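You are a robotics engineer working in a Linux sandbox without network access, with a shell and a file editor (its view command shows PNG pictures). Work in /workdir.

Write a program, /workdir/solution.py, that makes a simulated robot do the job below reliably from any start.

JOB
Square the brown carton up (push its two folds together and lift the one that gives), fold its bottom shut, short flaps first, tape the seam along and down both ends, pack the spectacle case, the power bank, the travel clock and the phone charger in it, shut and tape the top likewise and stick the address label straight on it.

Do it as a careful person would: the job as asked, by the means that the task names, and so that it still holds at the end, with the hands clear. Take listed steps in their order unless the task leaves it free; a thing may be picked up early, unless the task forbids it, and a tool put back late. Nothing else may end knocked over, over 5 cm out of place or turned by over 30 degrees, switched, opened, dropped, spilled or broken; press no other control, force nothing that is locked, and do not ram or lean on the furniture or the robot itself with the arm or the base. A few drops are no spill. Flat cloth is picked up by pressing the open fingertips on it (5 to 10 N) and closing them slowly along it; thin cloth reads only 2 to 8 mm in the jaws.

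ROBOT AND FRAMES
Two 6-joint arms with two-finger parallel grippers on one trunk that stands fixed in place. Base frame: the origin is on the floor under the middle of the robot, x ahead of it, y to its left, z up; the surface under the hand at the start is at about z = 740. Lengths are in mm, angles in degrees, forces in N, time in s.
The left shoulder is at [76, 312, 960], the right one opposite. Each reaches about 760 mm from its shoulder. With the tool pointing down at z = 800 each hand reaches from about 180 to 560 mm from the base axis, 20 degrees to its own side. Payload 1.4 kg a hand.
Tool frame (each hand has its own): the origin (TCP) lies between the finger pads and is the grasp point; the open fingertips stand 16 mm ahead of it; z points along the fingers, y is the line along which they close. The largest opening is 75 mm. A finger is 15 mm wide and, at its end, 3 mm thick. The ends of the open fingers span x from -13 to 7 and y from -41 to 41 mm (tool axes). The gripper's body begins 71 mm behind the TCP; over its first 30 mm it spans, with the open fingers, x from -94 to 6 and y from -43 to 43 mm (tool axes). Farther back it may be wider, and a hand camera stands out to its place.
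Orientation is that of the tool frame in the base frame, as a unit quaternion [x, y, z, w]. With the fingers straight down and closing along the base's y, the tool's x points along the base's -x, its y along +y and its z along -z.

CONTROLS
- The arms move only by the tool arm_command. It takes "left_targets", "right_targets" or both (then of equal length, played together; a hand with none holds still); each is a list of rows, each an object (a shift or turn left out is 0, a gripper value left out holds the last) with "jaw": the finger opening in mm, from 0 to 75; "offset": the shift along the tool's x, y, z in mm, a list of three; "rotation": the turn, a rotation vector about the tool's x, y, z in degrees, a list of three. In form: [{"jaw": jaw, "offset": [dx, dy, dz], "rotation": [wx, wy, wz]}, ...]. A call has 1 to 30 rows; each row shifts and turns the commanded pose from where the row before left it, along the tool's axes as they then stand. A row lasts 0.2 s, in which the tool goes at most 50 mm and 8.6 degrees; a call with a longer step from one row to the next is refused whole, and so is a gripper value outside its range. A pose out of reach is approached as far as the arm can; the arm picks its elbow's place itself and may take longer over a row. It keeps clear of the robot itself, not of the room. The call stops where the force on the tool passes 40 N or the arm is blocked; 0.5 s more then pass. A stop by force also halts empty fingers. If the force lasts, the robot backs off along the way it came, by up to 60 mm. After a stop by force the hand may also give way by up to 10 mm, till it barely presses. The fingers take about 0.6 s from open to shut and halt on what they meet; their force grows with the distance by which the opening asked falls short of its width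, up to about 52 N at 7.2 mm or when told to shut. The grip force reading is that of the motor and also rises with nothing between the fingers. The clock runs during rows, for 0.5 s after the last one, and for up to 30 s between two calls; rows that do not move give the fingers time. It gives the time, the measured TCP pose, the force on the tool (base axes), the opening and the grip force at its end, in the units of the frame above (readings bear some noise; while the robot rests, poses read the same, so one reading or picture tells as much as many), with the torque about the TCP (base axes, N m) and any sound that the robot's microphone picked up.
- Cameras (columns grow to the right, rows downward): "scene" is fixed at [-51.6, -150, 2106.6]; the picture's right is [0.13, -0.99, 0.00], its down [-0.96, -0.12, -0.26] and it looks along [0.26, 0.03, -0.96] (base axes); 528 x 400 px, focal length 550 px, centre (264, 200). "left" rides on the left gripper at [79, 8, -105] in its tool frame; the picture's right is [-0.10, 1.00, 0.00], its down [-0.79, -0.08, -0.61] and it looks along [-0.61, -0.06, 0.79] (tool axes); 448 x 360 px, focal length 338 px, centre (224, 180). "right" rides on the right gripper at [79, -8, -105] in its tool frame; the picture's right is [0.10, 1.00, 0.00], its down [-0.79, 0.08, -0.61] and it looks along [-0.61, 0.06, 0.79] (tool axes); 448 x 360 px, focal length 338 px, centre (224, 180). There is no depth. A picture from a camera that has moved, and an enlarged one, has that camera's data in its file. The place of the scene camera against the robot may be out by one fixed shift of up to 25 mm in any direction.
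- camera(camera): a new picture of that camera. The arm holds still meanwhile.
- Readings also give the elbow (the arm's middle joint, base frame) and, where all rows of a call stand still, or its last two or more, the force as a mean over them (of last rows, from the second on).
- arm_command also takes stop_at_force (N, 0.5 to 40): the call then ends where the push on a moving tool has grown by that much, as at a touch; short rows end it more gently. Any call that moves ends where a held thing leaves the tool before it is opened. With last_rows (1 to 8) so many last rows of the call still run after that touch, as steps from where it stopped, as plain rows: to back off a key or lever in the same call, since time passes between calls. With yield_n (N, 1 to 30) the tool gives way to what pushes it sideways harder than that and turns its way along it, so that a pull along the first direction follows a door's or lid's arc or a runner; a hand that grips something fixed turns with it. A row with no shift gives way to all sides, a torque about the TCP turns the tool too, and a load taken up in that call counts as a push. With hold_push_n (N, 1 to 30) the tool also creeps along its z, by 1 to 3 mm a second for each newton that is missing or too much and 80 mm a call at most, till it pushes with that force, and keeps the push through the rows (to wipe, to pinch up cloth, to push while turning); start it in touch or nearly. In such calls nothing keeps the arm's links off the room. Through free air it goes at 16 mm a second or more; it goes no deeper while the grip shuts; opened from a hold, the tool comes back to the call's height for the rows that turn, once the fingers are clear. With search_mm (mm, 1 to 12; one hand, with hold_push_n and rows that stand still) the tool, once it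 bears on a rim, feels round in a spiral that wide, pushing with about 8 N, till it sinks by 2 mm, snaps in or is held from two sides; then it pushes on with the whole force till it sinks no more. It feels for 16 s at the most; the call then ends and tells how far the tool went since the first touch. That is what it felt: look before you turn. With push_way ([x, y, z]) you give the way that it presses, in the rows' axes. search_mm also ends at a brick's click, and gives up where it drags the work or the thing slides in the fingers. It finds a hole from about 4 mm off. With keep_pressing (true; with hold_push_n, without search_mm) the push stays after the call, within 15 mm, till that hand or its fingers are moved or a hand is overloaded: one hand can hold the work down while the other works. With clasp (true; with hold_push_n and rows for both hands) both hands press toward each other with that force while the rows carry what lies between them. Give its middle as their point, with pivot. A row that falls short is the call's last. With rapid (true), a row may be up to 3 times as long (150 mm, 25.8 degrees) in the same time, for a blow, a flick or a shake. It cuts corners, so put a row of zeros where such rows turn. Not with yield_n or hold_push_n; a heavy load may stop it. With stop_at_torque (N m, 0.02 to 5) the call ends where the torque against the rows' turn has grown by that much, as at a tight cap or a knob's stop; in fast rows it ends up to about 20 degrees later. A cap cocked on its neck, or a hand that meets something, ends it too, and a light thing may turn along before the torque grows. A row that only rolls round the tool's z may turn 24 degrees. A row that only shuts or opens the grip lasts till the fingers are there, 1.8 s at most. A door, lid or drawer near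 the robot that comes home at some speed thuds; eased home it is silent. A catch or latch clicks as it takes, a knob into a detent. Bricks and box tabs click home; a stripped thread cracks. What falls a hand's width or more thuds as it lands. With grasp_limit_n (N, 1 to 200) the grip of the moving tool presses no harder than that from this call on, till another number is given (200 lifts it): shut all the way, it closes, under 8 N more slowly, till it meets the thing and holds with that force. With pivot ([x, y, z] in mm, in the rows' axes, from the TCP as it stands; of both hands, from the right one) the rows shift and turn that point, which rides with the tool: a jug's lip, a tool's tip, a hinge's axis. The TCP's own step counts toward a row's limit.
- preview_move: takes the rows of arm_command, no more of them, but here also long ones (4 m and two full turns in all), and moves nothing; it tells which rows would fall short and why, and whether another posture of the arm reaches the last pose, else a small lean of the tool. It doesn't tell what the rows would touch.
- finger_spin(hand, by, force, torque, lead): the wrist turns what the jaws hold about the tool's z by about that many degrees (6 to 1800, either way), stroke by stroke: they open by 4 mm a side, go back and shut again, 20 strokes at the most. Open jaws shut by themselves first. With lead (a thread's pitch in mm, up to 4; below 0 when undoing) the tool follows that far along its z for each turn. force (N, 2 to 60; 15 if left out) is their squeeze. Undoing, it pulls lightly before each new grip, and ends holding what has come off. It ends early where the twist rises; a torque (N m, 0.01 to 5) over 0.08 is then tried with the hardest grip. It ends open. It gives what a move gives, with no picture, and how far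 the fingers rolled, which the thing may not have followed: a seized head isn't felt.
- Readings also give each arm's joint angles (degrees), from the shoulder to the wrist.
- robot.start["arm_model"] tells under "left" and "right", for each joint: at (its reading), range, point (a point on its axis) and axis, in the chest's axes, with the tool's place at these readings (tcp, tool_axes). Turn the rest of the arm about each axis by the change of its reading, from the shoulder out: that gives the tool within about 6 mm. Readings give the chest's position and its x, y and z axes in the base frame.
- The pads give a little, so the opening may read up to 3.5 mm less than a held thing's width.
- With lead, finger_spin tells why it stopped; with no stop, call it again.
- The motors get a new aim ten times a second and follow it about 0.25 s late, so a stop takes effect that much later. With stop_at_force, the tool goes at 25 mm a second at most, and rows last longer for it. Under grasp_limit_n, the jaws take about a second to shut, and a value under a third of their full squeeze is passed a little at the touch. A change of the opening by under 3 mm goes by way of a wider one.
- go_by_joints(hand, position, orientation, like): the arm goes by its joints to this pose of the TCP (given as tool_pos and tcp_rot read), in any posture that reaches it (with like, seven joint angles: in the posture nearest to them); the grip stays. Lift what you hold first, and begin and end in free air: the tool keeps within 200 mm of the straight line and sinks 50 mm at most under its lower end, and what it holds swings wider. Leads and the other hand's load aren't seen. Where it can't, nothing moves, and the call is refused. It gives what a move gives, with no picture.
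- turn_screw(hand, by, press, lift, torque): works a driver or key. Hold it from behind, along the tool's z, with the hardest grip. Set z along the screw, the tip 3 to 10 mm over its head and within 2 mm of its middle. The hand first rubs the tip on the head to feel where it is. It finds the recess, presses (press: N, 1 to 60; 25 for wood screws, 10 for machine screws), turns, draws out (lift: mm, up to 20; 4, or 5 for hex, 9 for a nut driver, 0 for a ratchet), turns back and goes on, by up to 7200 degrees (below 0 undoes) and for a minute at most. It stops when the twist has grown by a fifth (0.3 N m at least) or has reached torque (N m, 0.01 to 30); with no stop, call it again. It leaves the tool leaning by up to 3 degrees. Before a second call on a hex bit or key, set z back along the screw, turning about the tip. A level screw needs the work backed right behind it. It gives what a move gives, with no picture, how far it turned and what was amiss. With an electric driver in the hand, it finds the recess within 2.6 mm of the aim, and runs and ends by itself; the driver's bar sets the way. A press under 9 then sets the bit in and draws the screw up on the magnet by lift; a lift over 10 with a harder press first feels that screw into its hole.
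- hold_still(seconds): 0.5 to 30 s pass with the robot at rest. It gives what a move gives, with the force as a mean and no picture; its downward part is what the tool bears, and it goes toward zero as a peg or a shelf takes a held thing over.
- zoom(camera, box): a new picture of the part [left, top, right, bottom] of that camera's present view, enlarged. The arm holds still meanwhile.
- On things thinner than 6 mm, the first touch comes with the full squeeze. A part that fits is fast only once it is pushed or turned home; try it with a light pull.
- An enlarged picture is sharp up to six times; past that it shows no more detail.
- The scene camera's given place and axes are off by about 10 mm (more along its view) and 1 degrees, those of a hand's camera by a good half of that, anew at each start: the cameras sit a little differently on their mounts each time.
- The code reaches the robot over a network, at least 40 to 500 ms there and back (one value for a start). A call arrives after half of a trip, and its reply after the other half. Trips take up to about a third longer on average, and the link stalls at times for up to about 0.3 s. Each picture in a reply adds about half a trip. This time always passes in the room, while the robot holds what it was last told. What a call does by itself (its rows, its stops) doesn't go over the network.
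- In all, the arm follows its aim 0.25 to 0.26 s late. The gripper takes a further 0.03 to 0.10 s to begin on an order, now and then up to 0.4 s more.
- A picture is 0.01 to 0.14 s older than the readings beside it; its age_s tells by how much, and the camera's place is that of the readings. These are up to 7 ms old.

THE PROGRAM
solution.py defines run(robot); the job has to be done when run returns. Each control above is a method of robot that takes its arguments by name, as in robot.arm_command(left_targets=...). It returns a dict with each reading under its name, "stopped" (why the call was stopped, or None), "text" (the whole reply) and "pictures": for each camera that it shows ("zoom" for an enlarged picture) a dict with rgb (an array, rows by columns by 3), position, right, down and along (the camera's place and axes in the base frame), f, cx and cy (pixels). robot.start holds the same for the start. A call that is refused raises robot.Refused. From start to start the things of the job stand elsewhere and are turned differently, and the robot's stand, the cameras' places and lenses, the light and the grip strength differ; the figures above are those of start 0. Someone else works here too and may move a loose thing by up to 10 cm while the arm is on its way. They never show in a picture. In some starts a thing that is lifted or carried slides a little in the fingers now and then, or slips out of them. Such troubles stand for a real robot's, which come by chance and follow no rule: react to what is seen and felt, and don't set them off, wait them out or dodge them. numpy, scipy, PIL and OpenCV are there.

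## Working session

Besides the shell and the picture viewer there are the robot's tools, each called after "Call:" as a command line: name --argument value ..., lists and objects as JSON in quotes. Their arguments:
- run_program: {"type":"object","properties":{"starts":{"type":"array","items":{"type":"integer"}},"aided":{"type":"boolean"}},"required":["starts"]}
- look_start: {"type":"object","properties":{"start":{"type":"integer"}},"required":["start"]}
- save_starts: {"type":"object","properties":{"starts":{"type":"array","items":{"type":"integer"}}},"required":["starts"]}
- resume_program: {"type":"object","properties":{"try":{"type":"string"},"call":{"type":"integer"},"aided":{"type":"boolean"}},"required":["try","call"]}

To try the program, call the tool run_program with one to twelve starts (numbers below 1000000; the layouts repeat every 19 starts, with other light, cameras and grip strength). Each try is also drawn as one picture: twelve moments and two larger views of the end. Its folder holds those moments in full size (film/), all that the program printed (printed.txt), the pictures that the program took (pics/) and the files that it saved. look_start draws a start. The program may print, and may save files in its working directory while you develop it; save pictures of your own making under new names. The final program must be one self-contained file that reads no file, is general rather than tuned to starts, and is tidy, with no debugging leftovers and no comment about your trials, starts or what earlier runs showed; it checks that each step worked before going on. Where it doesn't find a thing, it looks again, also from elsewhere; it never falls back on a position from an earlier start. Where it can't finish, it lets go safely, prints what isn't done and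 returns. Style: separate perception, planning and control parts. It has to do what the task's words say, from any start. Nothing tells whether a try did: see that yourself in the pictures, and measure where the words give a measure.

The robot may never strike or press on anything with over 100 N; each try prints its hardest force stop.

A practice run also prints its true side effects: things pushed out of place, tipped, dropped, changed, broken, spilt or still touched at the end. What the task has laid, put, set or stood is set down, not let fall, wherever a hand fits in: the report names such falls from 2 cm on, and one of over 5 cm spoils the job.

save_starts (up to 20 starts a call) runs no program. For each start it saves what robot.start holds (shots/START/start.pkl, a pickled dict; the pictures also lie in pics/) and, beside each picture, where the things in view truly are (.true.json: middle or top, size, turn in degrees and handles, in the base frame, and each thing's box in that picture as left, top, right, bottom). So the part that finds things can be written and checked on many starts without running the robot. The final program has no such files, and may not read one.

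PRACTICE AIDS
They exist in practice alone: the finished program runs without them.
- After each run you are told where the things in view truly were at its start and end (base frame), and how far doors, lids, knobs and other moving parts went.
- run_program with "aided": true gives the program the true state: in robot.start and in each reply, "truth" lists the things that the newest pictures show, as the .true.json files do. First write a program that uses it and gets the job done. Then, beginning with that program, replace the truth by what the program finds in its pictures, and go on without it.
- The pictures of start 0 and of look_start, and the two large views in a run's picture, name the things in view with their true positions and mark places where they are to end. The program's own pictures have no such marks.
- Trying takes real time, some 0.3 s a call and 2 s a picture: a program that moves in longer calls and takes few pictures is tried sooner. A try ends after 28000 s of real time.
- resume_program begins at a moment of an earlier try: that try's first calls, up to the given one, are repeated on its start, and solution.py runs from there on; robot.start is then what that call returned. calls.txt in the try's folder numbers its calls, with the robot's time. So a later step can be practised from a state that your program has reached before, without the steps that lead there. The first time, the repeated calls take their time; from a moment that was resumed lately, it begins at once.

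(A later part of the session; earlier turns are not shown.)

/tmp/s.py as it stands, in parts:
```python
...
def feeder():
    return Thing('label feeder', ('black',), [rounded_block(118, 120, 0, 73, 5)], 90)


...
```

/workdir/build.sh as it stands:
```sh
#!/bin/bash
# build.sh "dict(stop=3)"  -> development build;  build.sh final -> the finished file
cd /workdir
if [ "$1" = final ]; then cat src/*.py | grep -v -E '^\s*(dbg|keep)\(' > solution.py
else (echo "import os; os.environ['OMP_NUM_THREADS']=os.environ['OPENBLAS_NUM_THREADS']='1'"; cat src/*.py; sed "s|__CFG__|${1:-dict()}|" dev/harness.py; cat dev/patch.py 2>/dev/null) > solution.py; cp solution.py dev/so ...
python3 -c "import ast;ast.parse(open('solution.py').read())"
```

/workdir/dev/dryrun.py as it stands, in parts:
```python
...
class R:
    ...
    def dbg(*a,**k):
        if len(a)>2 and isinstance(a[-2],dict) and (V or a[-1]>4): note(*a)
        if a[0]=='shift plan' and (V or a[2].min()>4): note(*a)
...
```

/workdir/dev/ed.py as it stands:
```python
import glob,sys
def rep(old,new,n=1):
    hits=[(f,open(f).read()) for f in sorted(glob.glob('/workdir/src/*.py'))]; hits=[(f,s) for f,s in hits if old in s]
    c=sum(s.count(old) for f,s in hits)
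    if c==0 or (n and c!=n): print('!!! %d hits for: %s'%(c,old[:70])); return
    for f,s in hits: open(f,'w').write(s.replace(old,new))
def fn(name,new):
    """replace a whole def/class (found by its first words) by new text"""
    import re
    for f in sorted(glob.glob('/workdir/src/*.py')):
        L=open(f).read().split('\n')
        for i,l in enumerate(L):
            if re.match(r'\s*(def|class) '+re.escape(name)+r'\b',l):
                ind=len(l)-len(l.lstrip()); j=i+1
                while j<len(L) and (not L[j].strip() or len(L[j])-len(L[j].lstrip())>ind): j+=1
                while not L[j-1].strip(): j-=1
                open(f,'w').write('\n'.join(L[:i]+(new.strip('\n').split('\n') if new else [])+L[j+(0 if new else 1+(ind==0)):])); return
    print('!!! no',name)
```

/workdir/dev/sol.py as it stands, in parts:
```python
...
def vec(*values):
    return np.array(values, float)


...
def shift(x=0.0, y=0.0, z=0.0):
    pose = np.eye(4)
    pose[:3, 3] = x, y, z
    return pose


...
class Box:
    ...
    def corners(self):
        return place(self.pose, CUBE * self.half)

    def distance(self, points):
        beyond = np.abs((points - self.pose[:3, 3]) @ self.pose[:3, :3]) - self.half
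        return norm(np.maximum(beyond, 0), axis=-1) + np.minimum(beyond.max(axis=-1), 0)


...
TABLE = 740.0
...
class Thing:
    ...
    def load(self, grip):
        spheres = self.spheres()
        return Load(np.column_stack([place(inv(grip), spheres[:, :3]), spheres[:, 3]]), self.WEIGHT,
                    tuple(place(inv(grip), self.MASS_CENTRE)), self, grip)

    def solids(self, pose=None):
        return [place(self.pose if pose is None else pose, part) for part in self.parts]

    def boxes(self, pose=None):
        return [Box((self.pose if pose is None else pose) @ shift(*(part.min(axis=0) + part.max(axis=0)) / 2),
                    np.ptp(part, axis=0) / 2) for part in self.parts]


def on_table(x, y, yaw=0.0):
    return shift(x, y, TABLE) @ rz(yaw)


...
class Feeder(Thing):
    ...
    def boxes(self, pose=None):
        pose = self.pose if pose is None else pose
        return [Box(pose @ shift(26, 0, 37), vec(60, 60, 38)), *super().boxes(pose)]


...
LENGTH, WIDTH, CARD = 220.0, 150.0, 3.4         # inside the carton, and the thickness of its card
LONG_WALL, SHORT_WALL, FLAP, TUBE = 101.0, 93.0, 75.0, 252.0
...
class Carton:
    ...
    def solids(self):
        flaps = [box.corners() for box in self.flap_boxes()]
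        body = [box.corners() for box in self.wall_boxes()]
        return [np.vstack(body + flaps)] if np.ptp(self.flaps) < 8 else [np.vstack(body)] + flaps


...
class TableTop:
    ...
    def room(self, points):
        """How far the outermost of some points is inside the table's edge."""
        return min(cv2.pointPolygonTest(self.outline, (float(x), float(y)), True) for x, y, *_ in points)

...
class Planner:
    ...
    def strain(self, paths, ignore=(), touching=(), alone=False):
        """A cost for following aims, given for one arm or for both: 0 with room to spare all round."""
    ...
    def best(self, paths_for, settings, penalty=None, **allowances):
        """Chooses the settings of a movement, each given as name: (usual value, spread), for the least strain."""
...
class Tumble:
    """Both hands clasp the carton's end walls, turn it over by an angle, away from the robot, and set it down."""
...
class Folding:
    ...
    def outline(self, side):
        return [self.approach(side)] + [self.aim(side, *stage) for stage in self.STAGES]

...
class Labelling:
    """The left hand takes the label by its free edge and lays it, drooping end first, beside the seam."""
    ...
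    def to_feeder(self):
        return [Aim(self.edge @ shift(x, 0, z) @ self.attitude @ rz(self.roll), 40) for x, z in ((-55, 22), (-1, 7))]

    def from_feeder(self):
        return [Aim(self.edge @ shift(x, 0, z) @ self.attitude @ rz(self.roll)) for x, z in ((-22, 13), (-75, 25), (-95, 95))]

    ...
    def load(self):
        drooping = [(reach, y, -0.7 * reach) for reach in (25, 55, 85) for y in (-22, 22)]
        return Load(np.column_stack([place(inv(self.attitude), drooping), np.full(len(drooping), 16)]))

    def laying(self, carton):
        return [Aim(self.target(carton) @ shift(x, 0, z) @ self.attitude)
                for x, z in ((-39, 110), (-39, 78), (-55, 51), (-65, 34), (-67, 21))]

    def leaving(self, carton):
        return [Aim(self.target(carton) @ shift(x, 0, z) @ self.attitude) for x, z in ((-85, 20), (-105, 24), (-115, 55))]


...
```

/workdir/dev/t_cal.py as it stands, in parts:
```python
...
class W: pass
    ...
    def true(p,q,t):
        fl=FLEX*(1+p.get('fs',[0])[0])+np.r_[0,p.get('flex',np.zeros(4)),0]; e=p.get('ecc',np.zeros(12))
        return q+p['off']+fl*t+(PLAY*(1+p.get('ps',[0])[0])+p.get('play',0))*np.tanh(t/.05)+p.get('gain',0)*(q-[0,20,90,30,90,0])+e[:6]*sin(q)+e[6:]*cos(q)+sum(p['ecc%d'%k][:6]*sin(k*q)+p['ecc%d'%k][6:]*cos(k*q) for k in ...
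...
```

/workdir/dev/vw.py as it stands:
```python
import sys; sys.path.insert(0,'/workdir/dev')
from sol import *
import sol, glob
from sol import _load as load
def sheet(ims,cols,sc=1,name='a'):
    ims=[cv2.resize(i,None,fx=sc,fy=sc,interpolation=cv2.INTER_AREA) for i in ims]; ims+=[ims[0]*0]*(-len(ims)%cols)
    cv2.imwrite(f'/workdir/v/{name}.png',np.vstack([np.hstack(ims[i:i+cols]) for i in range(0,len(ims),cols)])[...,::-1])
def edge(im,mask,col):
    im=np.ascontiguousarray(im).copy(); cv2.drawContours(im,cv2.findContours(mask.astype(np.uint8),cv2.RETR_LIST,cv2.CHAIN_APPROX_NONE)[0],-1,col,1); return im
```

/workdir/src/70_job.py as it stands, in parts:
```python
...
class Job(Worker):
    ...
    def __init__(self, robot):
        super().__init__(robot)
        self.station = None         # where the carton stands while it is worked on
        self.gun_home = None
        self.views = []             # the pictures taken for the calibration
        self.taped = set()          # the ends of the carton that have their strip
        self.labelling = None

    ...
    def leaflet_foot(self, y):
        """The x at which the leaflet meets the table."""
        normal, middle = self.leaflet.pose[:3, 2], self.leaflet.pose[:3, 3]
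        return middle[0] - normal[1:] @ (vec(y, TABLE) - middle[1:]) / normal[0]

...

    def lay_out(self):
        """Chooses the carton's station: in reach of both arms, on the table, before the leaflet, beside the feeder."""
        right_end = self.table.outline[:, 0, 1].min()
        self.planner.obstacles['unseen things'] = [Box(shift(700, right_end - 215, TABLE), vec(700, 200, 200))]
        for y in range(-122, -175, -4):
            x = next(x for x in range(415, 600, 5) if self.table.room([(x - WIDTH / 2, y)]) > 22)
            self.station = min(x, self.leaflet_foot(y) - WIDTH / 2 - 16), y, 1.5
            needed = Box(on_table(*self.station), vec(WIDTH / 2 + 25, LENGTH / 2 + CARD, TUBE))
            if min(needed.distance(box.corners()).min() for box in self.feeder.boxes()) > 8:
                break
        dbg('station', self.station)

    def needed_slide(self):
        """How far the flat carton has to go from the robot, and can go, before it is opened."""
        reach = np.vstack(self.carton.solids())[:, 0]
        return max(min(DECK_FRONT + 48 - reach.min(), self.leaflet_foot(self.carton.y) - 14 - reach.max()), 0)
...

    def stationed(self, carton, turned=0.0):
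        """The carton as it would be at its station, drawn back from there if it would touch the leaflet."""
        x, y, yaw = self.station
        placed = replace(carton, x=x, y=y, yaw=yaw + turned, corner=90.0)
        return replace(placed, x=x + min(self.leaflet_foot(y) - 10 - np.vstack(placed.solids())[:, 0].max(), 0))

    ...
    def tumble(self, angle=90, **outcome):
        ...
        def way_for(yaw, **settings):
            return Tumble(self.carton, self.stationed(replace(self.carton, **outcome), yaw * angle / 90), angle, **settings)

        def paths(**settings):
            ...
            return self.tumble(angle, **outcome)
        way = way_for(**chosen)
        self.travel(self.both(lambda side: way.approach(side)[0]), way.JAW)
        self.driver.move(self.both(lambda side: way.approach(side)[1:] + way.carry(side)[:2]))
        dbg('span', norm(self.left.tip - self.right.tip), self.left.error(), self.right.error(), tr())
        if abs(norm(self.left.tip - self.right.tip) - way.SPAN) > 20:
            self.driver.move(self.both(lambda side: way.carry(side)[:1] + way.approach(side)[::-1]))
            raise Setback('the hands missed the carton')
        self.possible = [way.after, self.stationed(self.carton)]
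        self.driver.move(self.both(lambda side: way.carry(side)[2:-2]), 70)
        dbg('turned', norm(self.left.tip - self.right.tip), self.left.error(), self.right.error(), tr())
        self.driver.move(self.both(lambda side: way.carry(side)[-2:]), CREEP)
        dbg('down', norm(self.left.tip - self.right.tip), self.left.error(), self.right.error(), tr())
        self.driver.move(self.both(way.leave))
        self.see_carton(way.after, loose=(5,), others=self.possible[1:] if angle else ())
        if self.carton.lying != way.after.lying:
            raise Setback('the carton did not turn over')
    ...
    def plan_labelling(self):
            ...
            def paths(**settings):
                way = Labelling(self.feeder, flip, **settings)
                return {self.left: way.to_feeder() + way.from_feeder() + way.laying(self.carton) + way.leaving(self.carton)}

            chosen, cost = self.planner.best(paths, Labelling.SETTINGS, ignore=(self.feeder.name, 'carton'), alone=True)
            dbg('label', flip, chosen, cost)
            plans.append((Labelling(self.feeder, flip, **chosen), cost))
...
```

View /workdir/v/a.png

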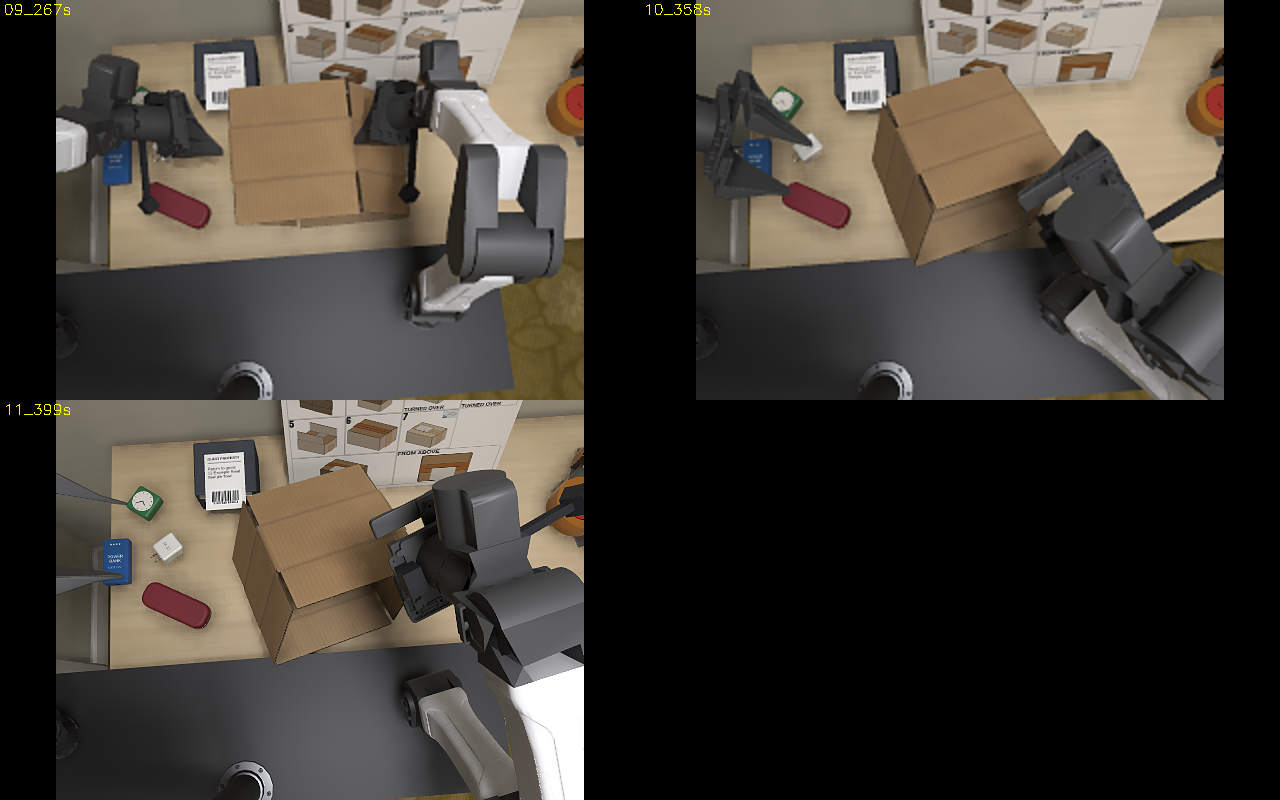

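```bash
cd /workdir && pkill -f dryrun; python3 - <<'EOF'
import json,glob
for st in (16,9):
    for f in glob.glob(f'/workdir/shots/{st}/pics/*.true.json')+glob.glob(f'/workdir/shots/{st}/*.true.json'):
        d=json.load(open(f))
        for t in (d if isinstance(d,list) else d['things']):
            if 'label' in t['name']: print(st,t)
EOF
python3 - <<'EOF'
import sys; sys.path.insert(0,'dev')
from ed import *
fn('lay_out','''    def lay_out(self):
        """Chooses the carton's station: in reach of both arms, on the table, before the leaflet, beside the feeder."""
        def clear(x, y, beyond=0):
            needed = Box(on_table(x, y), vec(WIDTH / 2 + CARD + beyond, LENGTH / 2 + CARD, TUBE))
            return min(needed.distance(box.corners()).min() for box in self.feeder.boxes()) > 7

        right_end = self.table.outline[:, 0, 1].min()
        self.planner.obstacles['unseen things'] = [Box(shift(700, right_end - 215, TABLE), vec(700, 200, 200))]
        x = next(x for x in range(415, 600, 5) if self.table.room([(x - WIDTH / 2, -122)]) > 22)
        x = min(x, self.leaflet_foot(-122) - WIDTH / 2 - 16)
        spots = [(max(x - away, min(x, 388)), -122 - away) for away in range(0, 200, 2)]
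        self.station = *next(spot for spot in spots if clear(*spot)), 1.5
        self.turning_y = next(y for _, y in spots if clear(self.station[0], y, beyond=40))
        dbg('station', self.station, self.turning_y)
''')
rep('''        self.gun_home = None
''','''        self.turning_y = None       # where it has room to be turned over
        self.gun_home = None
''')
fn('stationed','''    def stationed(self, carton, **otherwise):
        """The carton as it would be at its station, drawn back from there if it would touch the leaflet."""
        x, y, yaw = self.station
        placed = replace(carton, **{**dict(x=x, y=y, yaw=yaw, corner=90.0), **otherwise})
        return replace(placed, x=x + min(self.leaflet_foot(placed.y) - 10 - np.vstack(placed.solids())[:, 0].max(), 0))
''')
rep('''            return Tumble(self.carton, self.stationed(replace(self.carton, **outcome), yaw * angle / 90), angle, **settings)
''','''            landing = dict(outcome, y=self.turning_y, yaw=self.station[2] + yaw) if angle else {}
            return Tumble(self.carton, self.stationed(self.carton, **landing), angle, **settings)
''')
rep('''        self.possible = [way.after, self.stationed(self.carton)]''','''        self.possible = [way.after, self.stationed(self.carton, y=way.after.y)]''')
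rep('''                return {self.left: way.to_feeder() + way.from_feeder() + way.laying(self.carton) + way.leaving(self.carton)}

            chosen, cost = self.planner.best(paths, Labelling.SETTINGS, ignore=(self.feeder.name, 'carton'), alone=True)
''','''                return {self.left: way.laying(self.carton) + way.leaving(self.carton)}

            def fetching(**settings):
                way = Labelling(self.feeder, flip, **settings)
                return self.planner.strain({self.left: way.to_feeder() + way.from_feeder()}, (self.feeder.name,), alone=True)

            chosen, cost = self.planner.best(paths, Labelling.SETTINGS, fetching, ignore=('carton',), alone=True)
''')
EOF
./build.sh "dict()"; (SKIP=2,3,11,12,13,14,20 python3 dev/dryrun.py 15 > /tmp/d15.txt 2>&1 &  SKIP=2,3,11,12,13,14,20 python3 dev/dryrun.py 17 > /tmp/d17.txt 2>&1; wait); sleep 5; cat /tmp/d15.txt /tmp/d17.txt
```

```text
16 {'name': 'address label', 'centre': [510.0, 70.0, 815.0], 'size': [76.0, 114.0, 0.0], 'yaw': -90.0, 'tilt': 0, 'foot_top_z': [814.0, 816.0], 'box': [227, 120, 272, 167]}
16 {'name': 'label feeder', 'centre': [536.0, 70.0, 777.0], 'size': [120.0, 118.0, 75.0], 'yaw': -90.0, 'tilt': 0, 'foot_top_z': [740.0, 815.0], 'box': [225, 110, 284, 171]}
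16 {'name': 'address label', 'centre': [510.0, 70.0, 815.0], 'size': [76.0, 114.0, 0.0], 'yaw': -90.0, 'tilt': 0, 'foot_top_z': [814.0, 816.0], 'box': [410, 218, 448, 278]}
16 {'name': 'label feeder', 'centre': [536.0, 70.0, 777.0], 'size': [120.0, 118.0, 75.0], 'yaw': -90.0, 'tilt': 0, 'foot_top_z': [740.0, 815.0], 'box': [369, 183, 448, 289]}
16 {'name': 'address label', 'centre': [510.0, 70.0, 815.0], 'size': [76.0, 114.0, 0.0], 'yaw': -90.0, 'tilt': 0, 'foot_top_z': [814.0, 816.0]}
16 {'name': 'label feeder', 'centre': [536.0, 70.0, 777.0], 'size': [120.0, 118.0, 75.0], 'yaw': -90.0, 'tilt': 0, 'foot_top_z': [740.0, 815.0], 'box': [0, 221, 22, 270]}
9 {'name': 'address label', 'centre': [510.0, 120.0, 815.0], 'size': [76.0, 114.0, 0.0], 'yaw': -90.0, 'tilt': 0, 'foot_top_z': [814.0, 816.0], 'box': [167, 116, 199, 159]}
9 {'name': 'label feeder', 'centre': [536.0, 120.0, 777.0], 'size': [120.0, 118.0, 75.0], 'yaw': -90.0, 'tilt': 0, 'foot_top_z': [740.0, 815.0], 'box': [159, 107, 210, 159]}
9 {'name': 'address label', 'centre': [510.0, 120.0, 815.0], 'size': [76.0, 114.0, 0.0], 'yaw': -90.0, 'tilt': 0, 'foot_top_z': [814.0, 816.0], 'box': [398, 226, 448, 291]}
9 {'name': 'label feeder', 'centre': [536.0, 120.0, 777.0], 'size': [120.0, 118.0, 75.0], 'yaw': -90.0, 'tilt': 0, 'foot_top_z': [740.0, 815.0], 'box': [359, 205, 448, 301]}
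9 {'name': 'address label', 'centre': [510.0, 120.0, 815.0], 'size': [76.0, 114.0, 0.0], 'yaw': -90.0, 'tilt': 0, 'foot_top_z': [814.0, 816.0]}
9 {'name': 'label feeder', 'centre': [536.0, 120.0, 777.0], 'size': [120.0, 118.0, 75.0], 'yaw': -90.0, 'tilt': 0, 'foot_top_z': [740.0, 815.0], 'box': [0, 226, 22, 269]}
== 15 flat 340,-245/0 st 388,-140 feeder 510,20/0 cpu 143 7r-lim-2
    4:squaring 0 {x=-8.7 left_tilt=37.5 left_late_tilt=49.7 left_lean=-18.6 right_tilt=29.9 right_lean=-21.0} 15.8 l3s22:er bank=5 l3s11:l clock=5 r1s12:ape gun=6
    6:fold {x=-29.5 left_lean=0.8 right_lean=-14.2 left_tilt=10.8 right_tilt=6.1} 13.3  pen9.0
    7:fold {y=13.2 left_tilt=43.8 left_lean=-18.1 first_tilt=59.8 last_tilt=42.5 first_lean=11.2 last_lean=11.2} 15.2 r2J4=85 r4*J4=86 G2l0s-14=16 pen0.7
    15:fold {x=-23.9 left_lean=-1.5 right_lean=-1.5 left_tilt=8.4 right_tilt=8.3} 7.2  pen6.7
    16:fold {y=8.1 left_tilt=42.0 left_lean=-18.0 first_tilt=37.3 last_tilt=41.9 first_lean=11.0 last_lean=12.1} 14.5 r2s31:leaflet=5 pen0.0
    17:taping {tilt=8.8 last_lean=83.5 drift=9.3 x=-55.4 y=17.8 yaw=-75.4 pitch=-26.4 roll=23.0} 6.0 r3*J5=173
    18:label -1 {pitch=29.8 skew=-15.0 roll=0.7 y=-0.0} 11.5  pen4.8
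    18:label 1 {pitch=26.8 skew=12.5 roll=-0.6 y=-5.2} 76.1  pen73.3
== 17 flat 439,-206/-8 st 415,-122 feeder 550,33/10 cpu 107 7r-lim-1
    4:squaring 0 {x=-14.9 left_tilt=31.2 left_late_tilt=48.9 left_lean=-26.7 right_tilt=30.2 right_lean=-22.9} 33.7 l3s28:er bank=-1 l3s19:charger=0 l1s16:s label=-0
    5:tumble {middle=-31.4 skew=0.7 short_by=3.0 x=-10.7 z=11.3 turning_x=1.6 yaw=-10.6} 5.9  pen0.0
    6:fold {x=-29.0 left_lean=0.7 right_lean=-14.5 left_tilt=6.9 right_tilt=6.0} 10.8  pen5.9
    7:fold {y=13.9 left_tilt=43.9 left_lean=-18.4 first_tilt=62.2 last_tilt=42.9 first_lean=10.2 last_lean=10.2} 23.5 r2J4=85 r4*J4=85 pen1.5
    15:fold {x=-25.1 left_lean=-0.9 right_lean=-1.0 left_tilt=8.2 right_tilt=7.4} 7.2  pen6.4
    18:label -1 {pitch=30.3 skew=-19.3 roll=4.4 y=-1.1} 21.0  pen8.3
    18:label 1 {pitch=27.6 skew=15.6 roll=-0.2 y=-6.9} 79.8 l7J6=-114 pen73.0
```

```bash
cd /workdir && python3 - <<'EOF'
import sys; sys.path.insert(0,'dev')
from ed import *
rep('''            return min(needed.distance(box.corners()).min() for box in self.feeder.boxes()) > 7
''','''            to_body, to_label = (needed.distance(box.corners()).min() for box in self.feeder.boxes())
            return to_body > 5 and to_label > 12
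''')
EOF
./build.sh "dict()"
```

```text
(no output)
```

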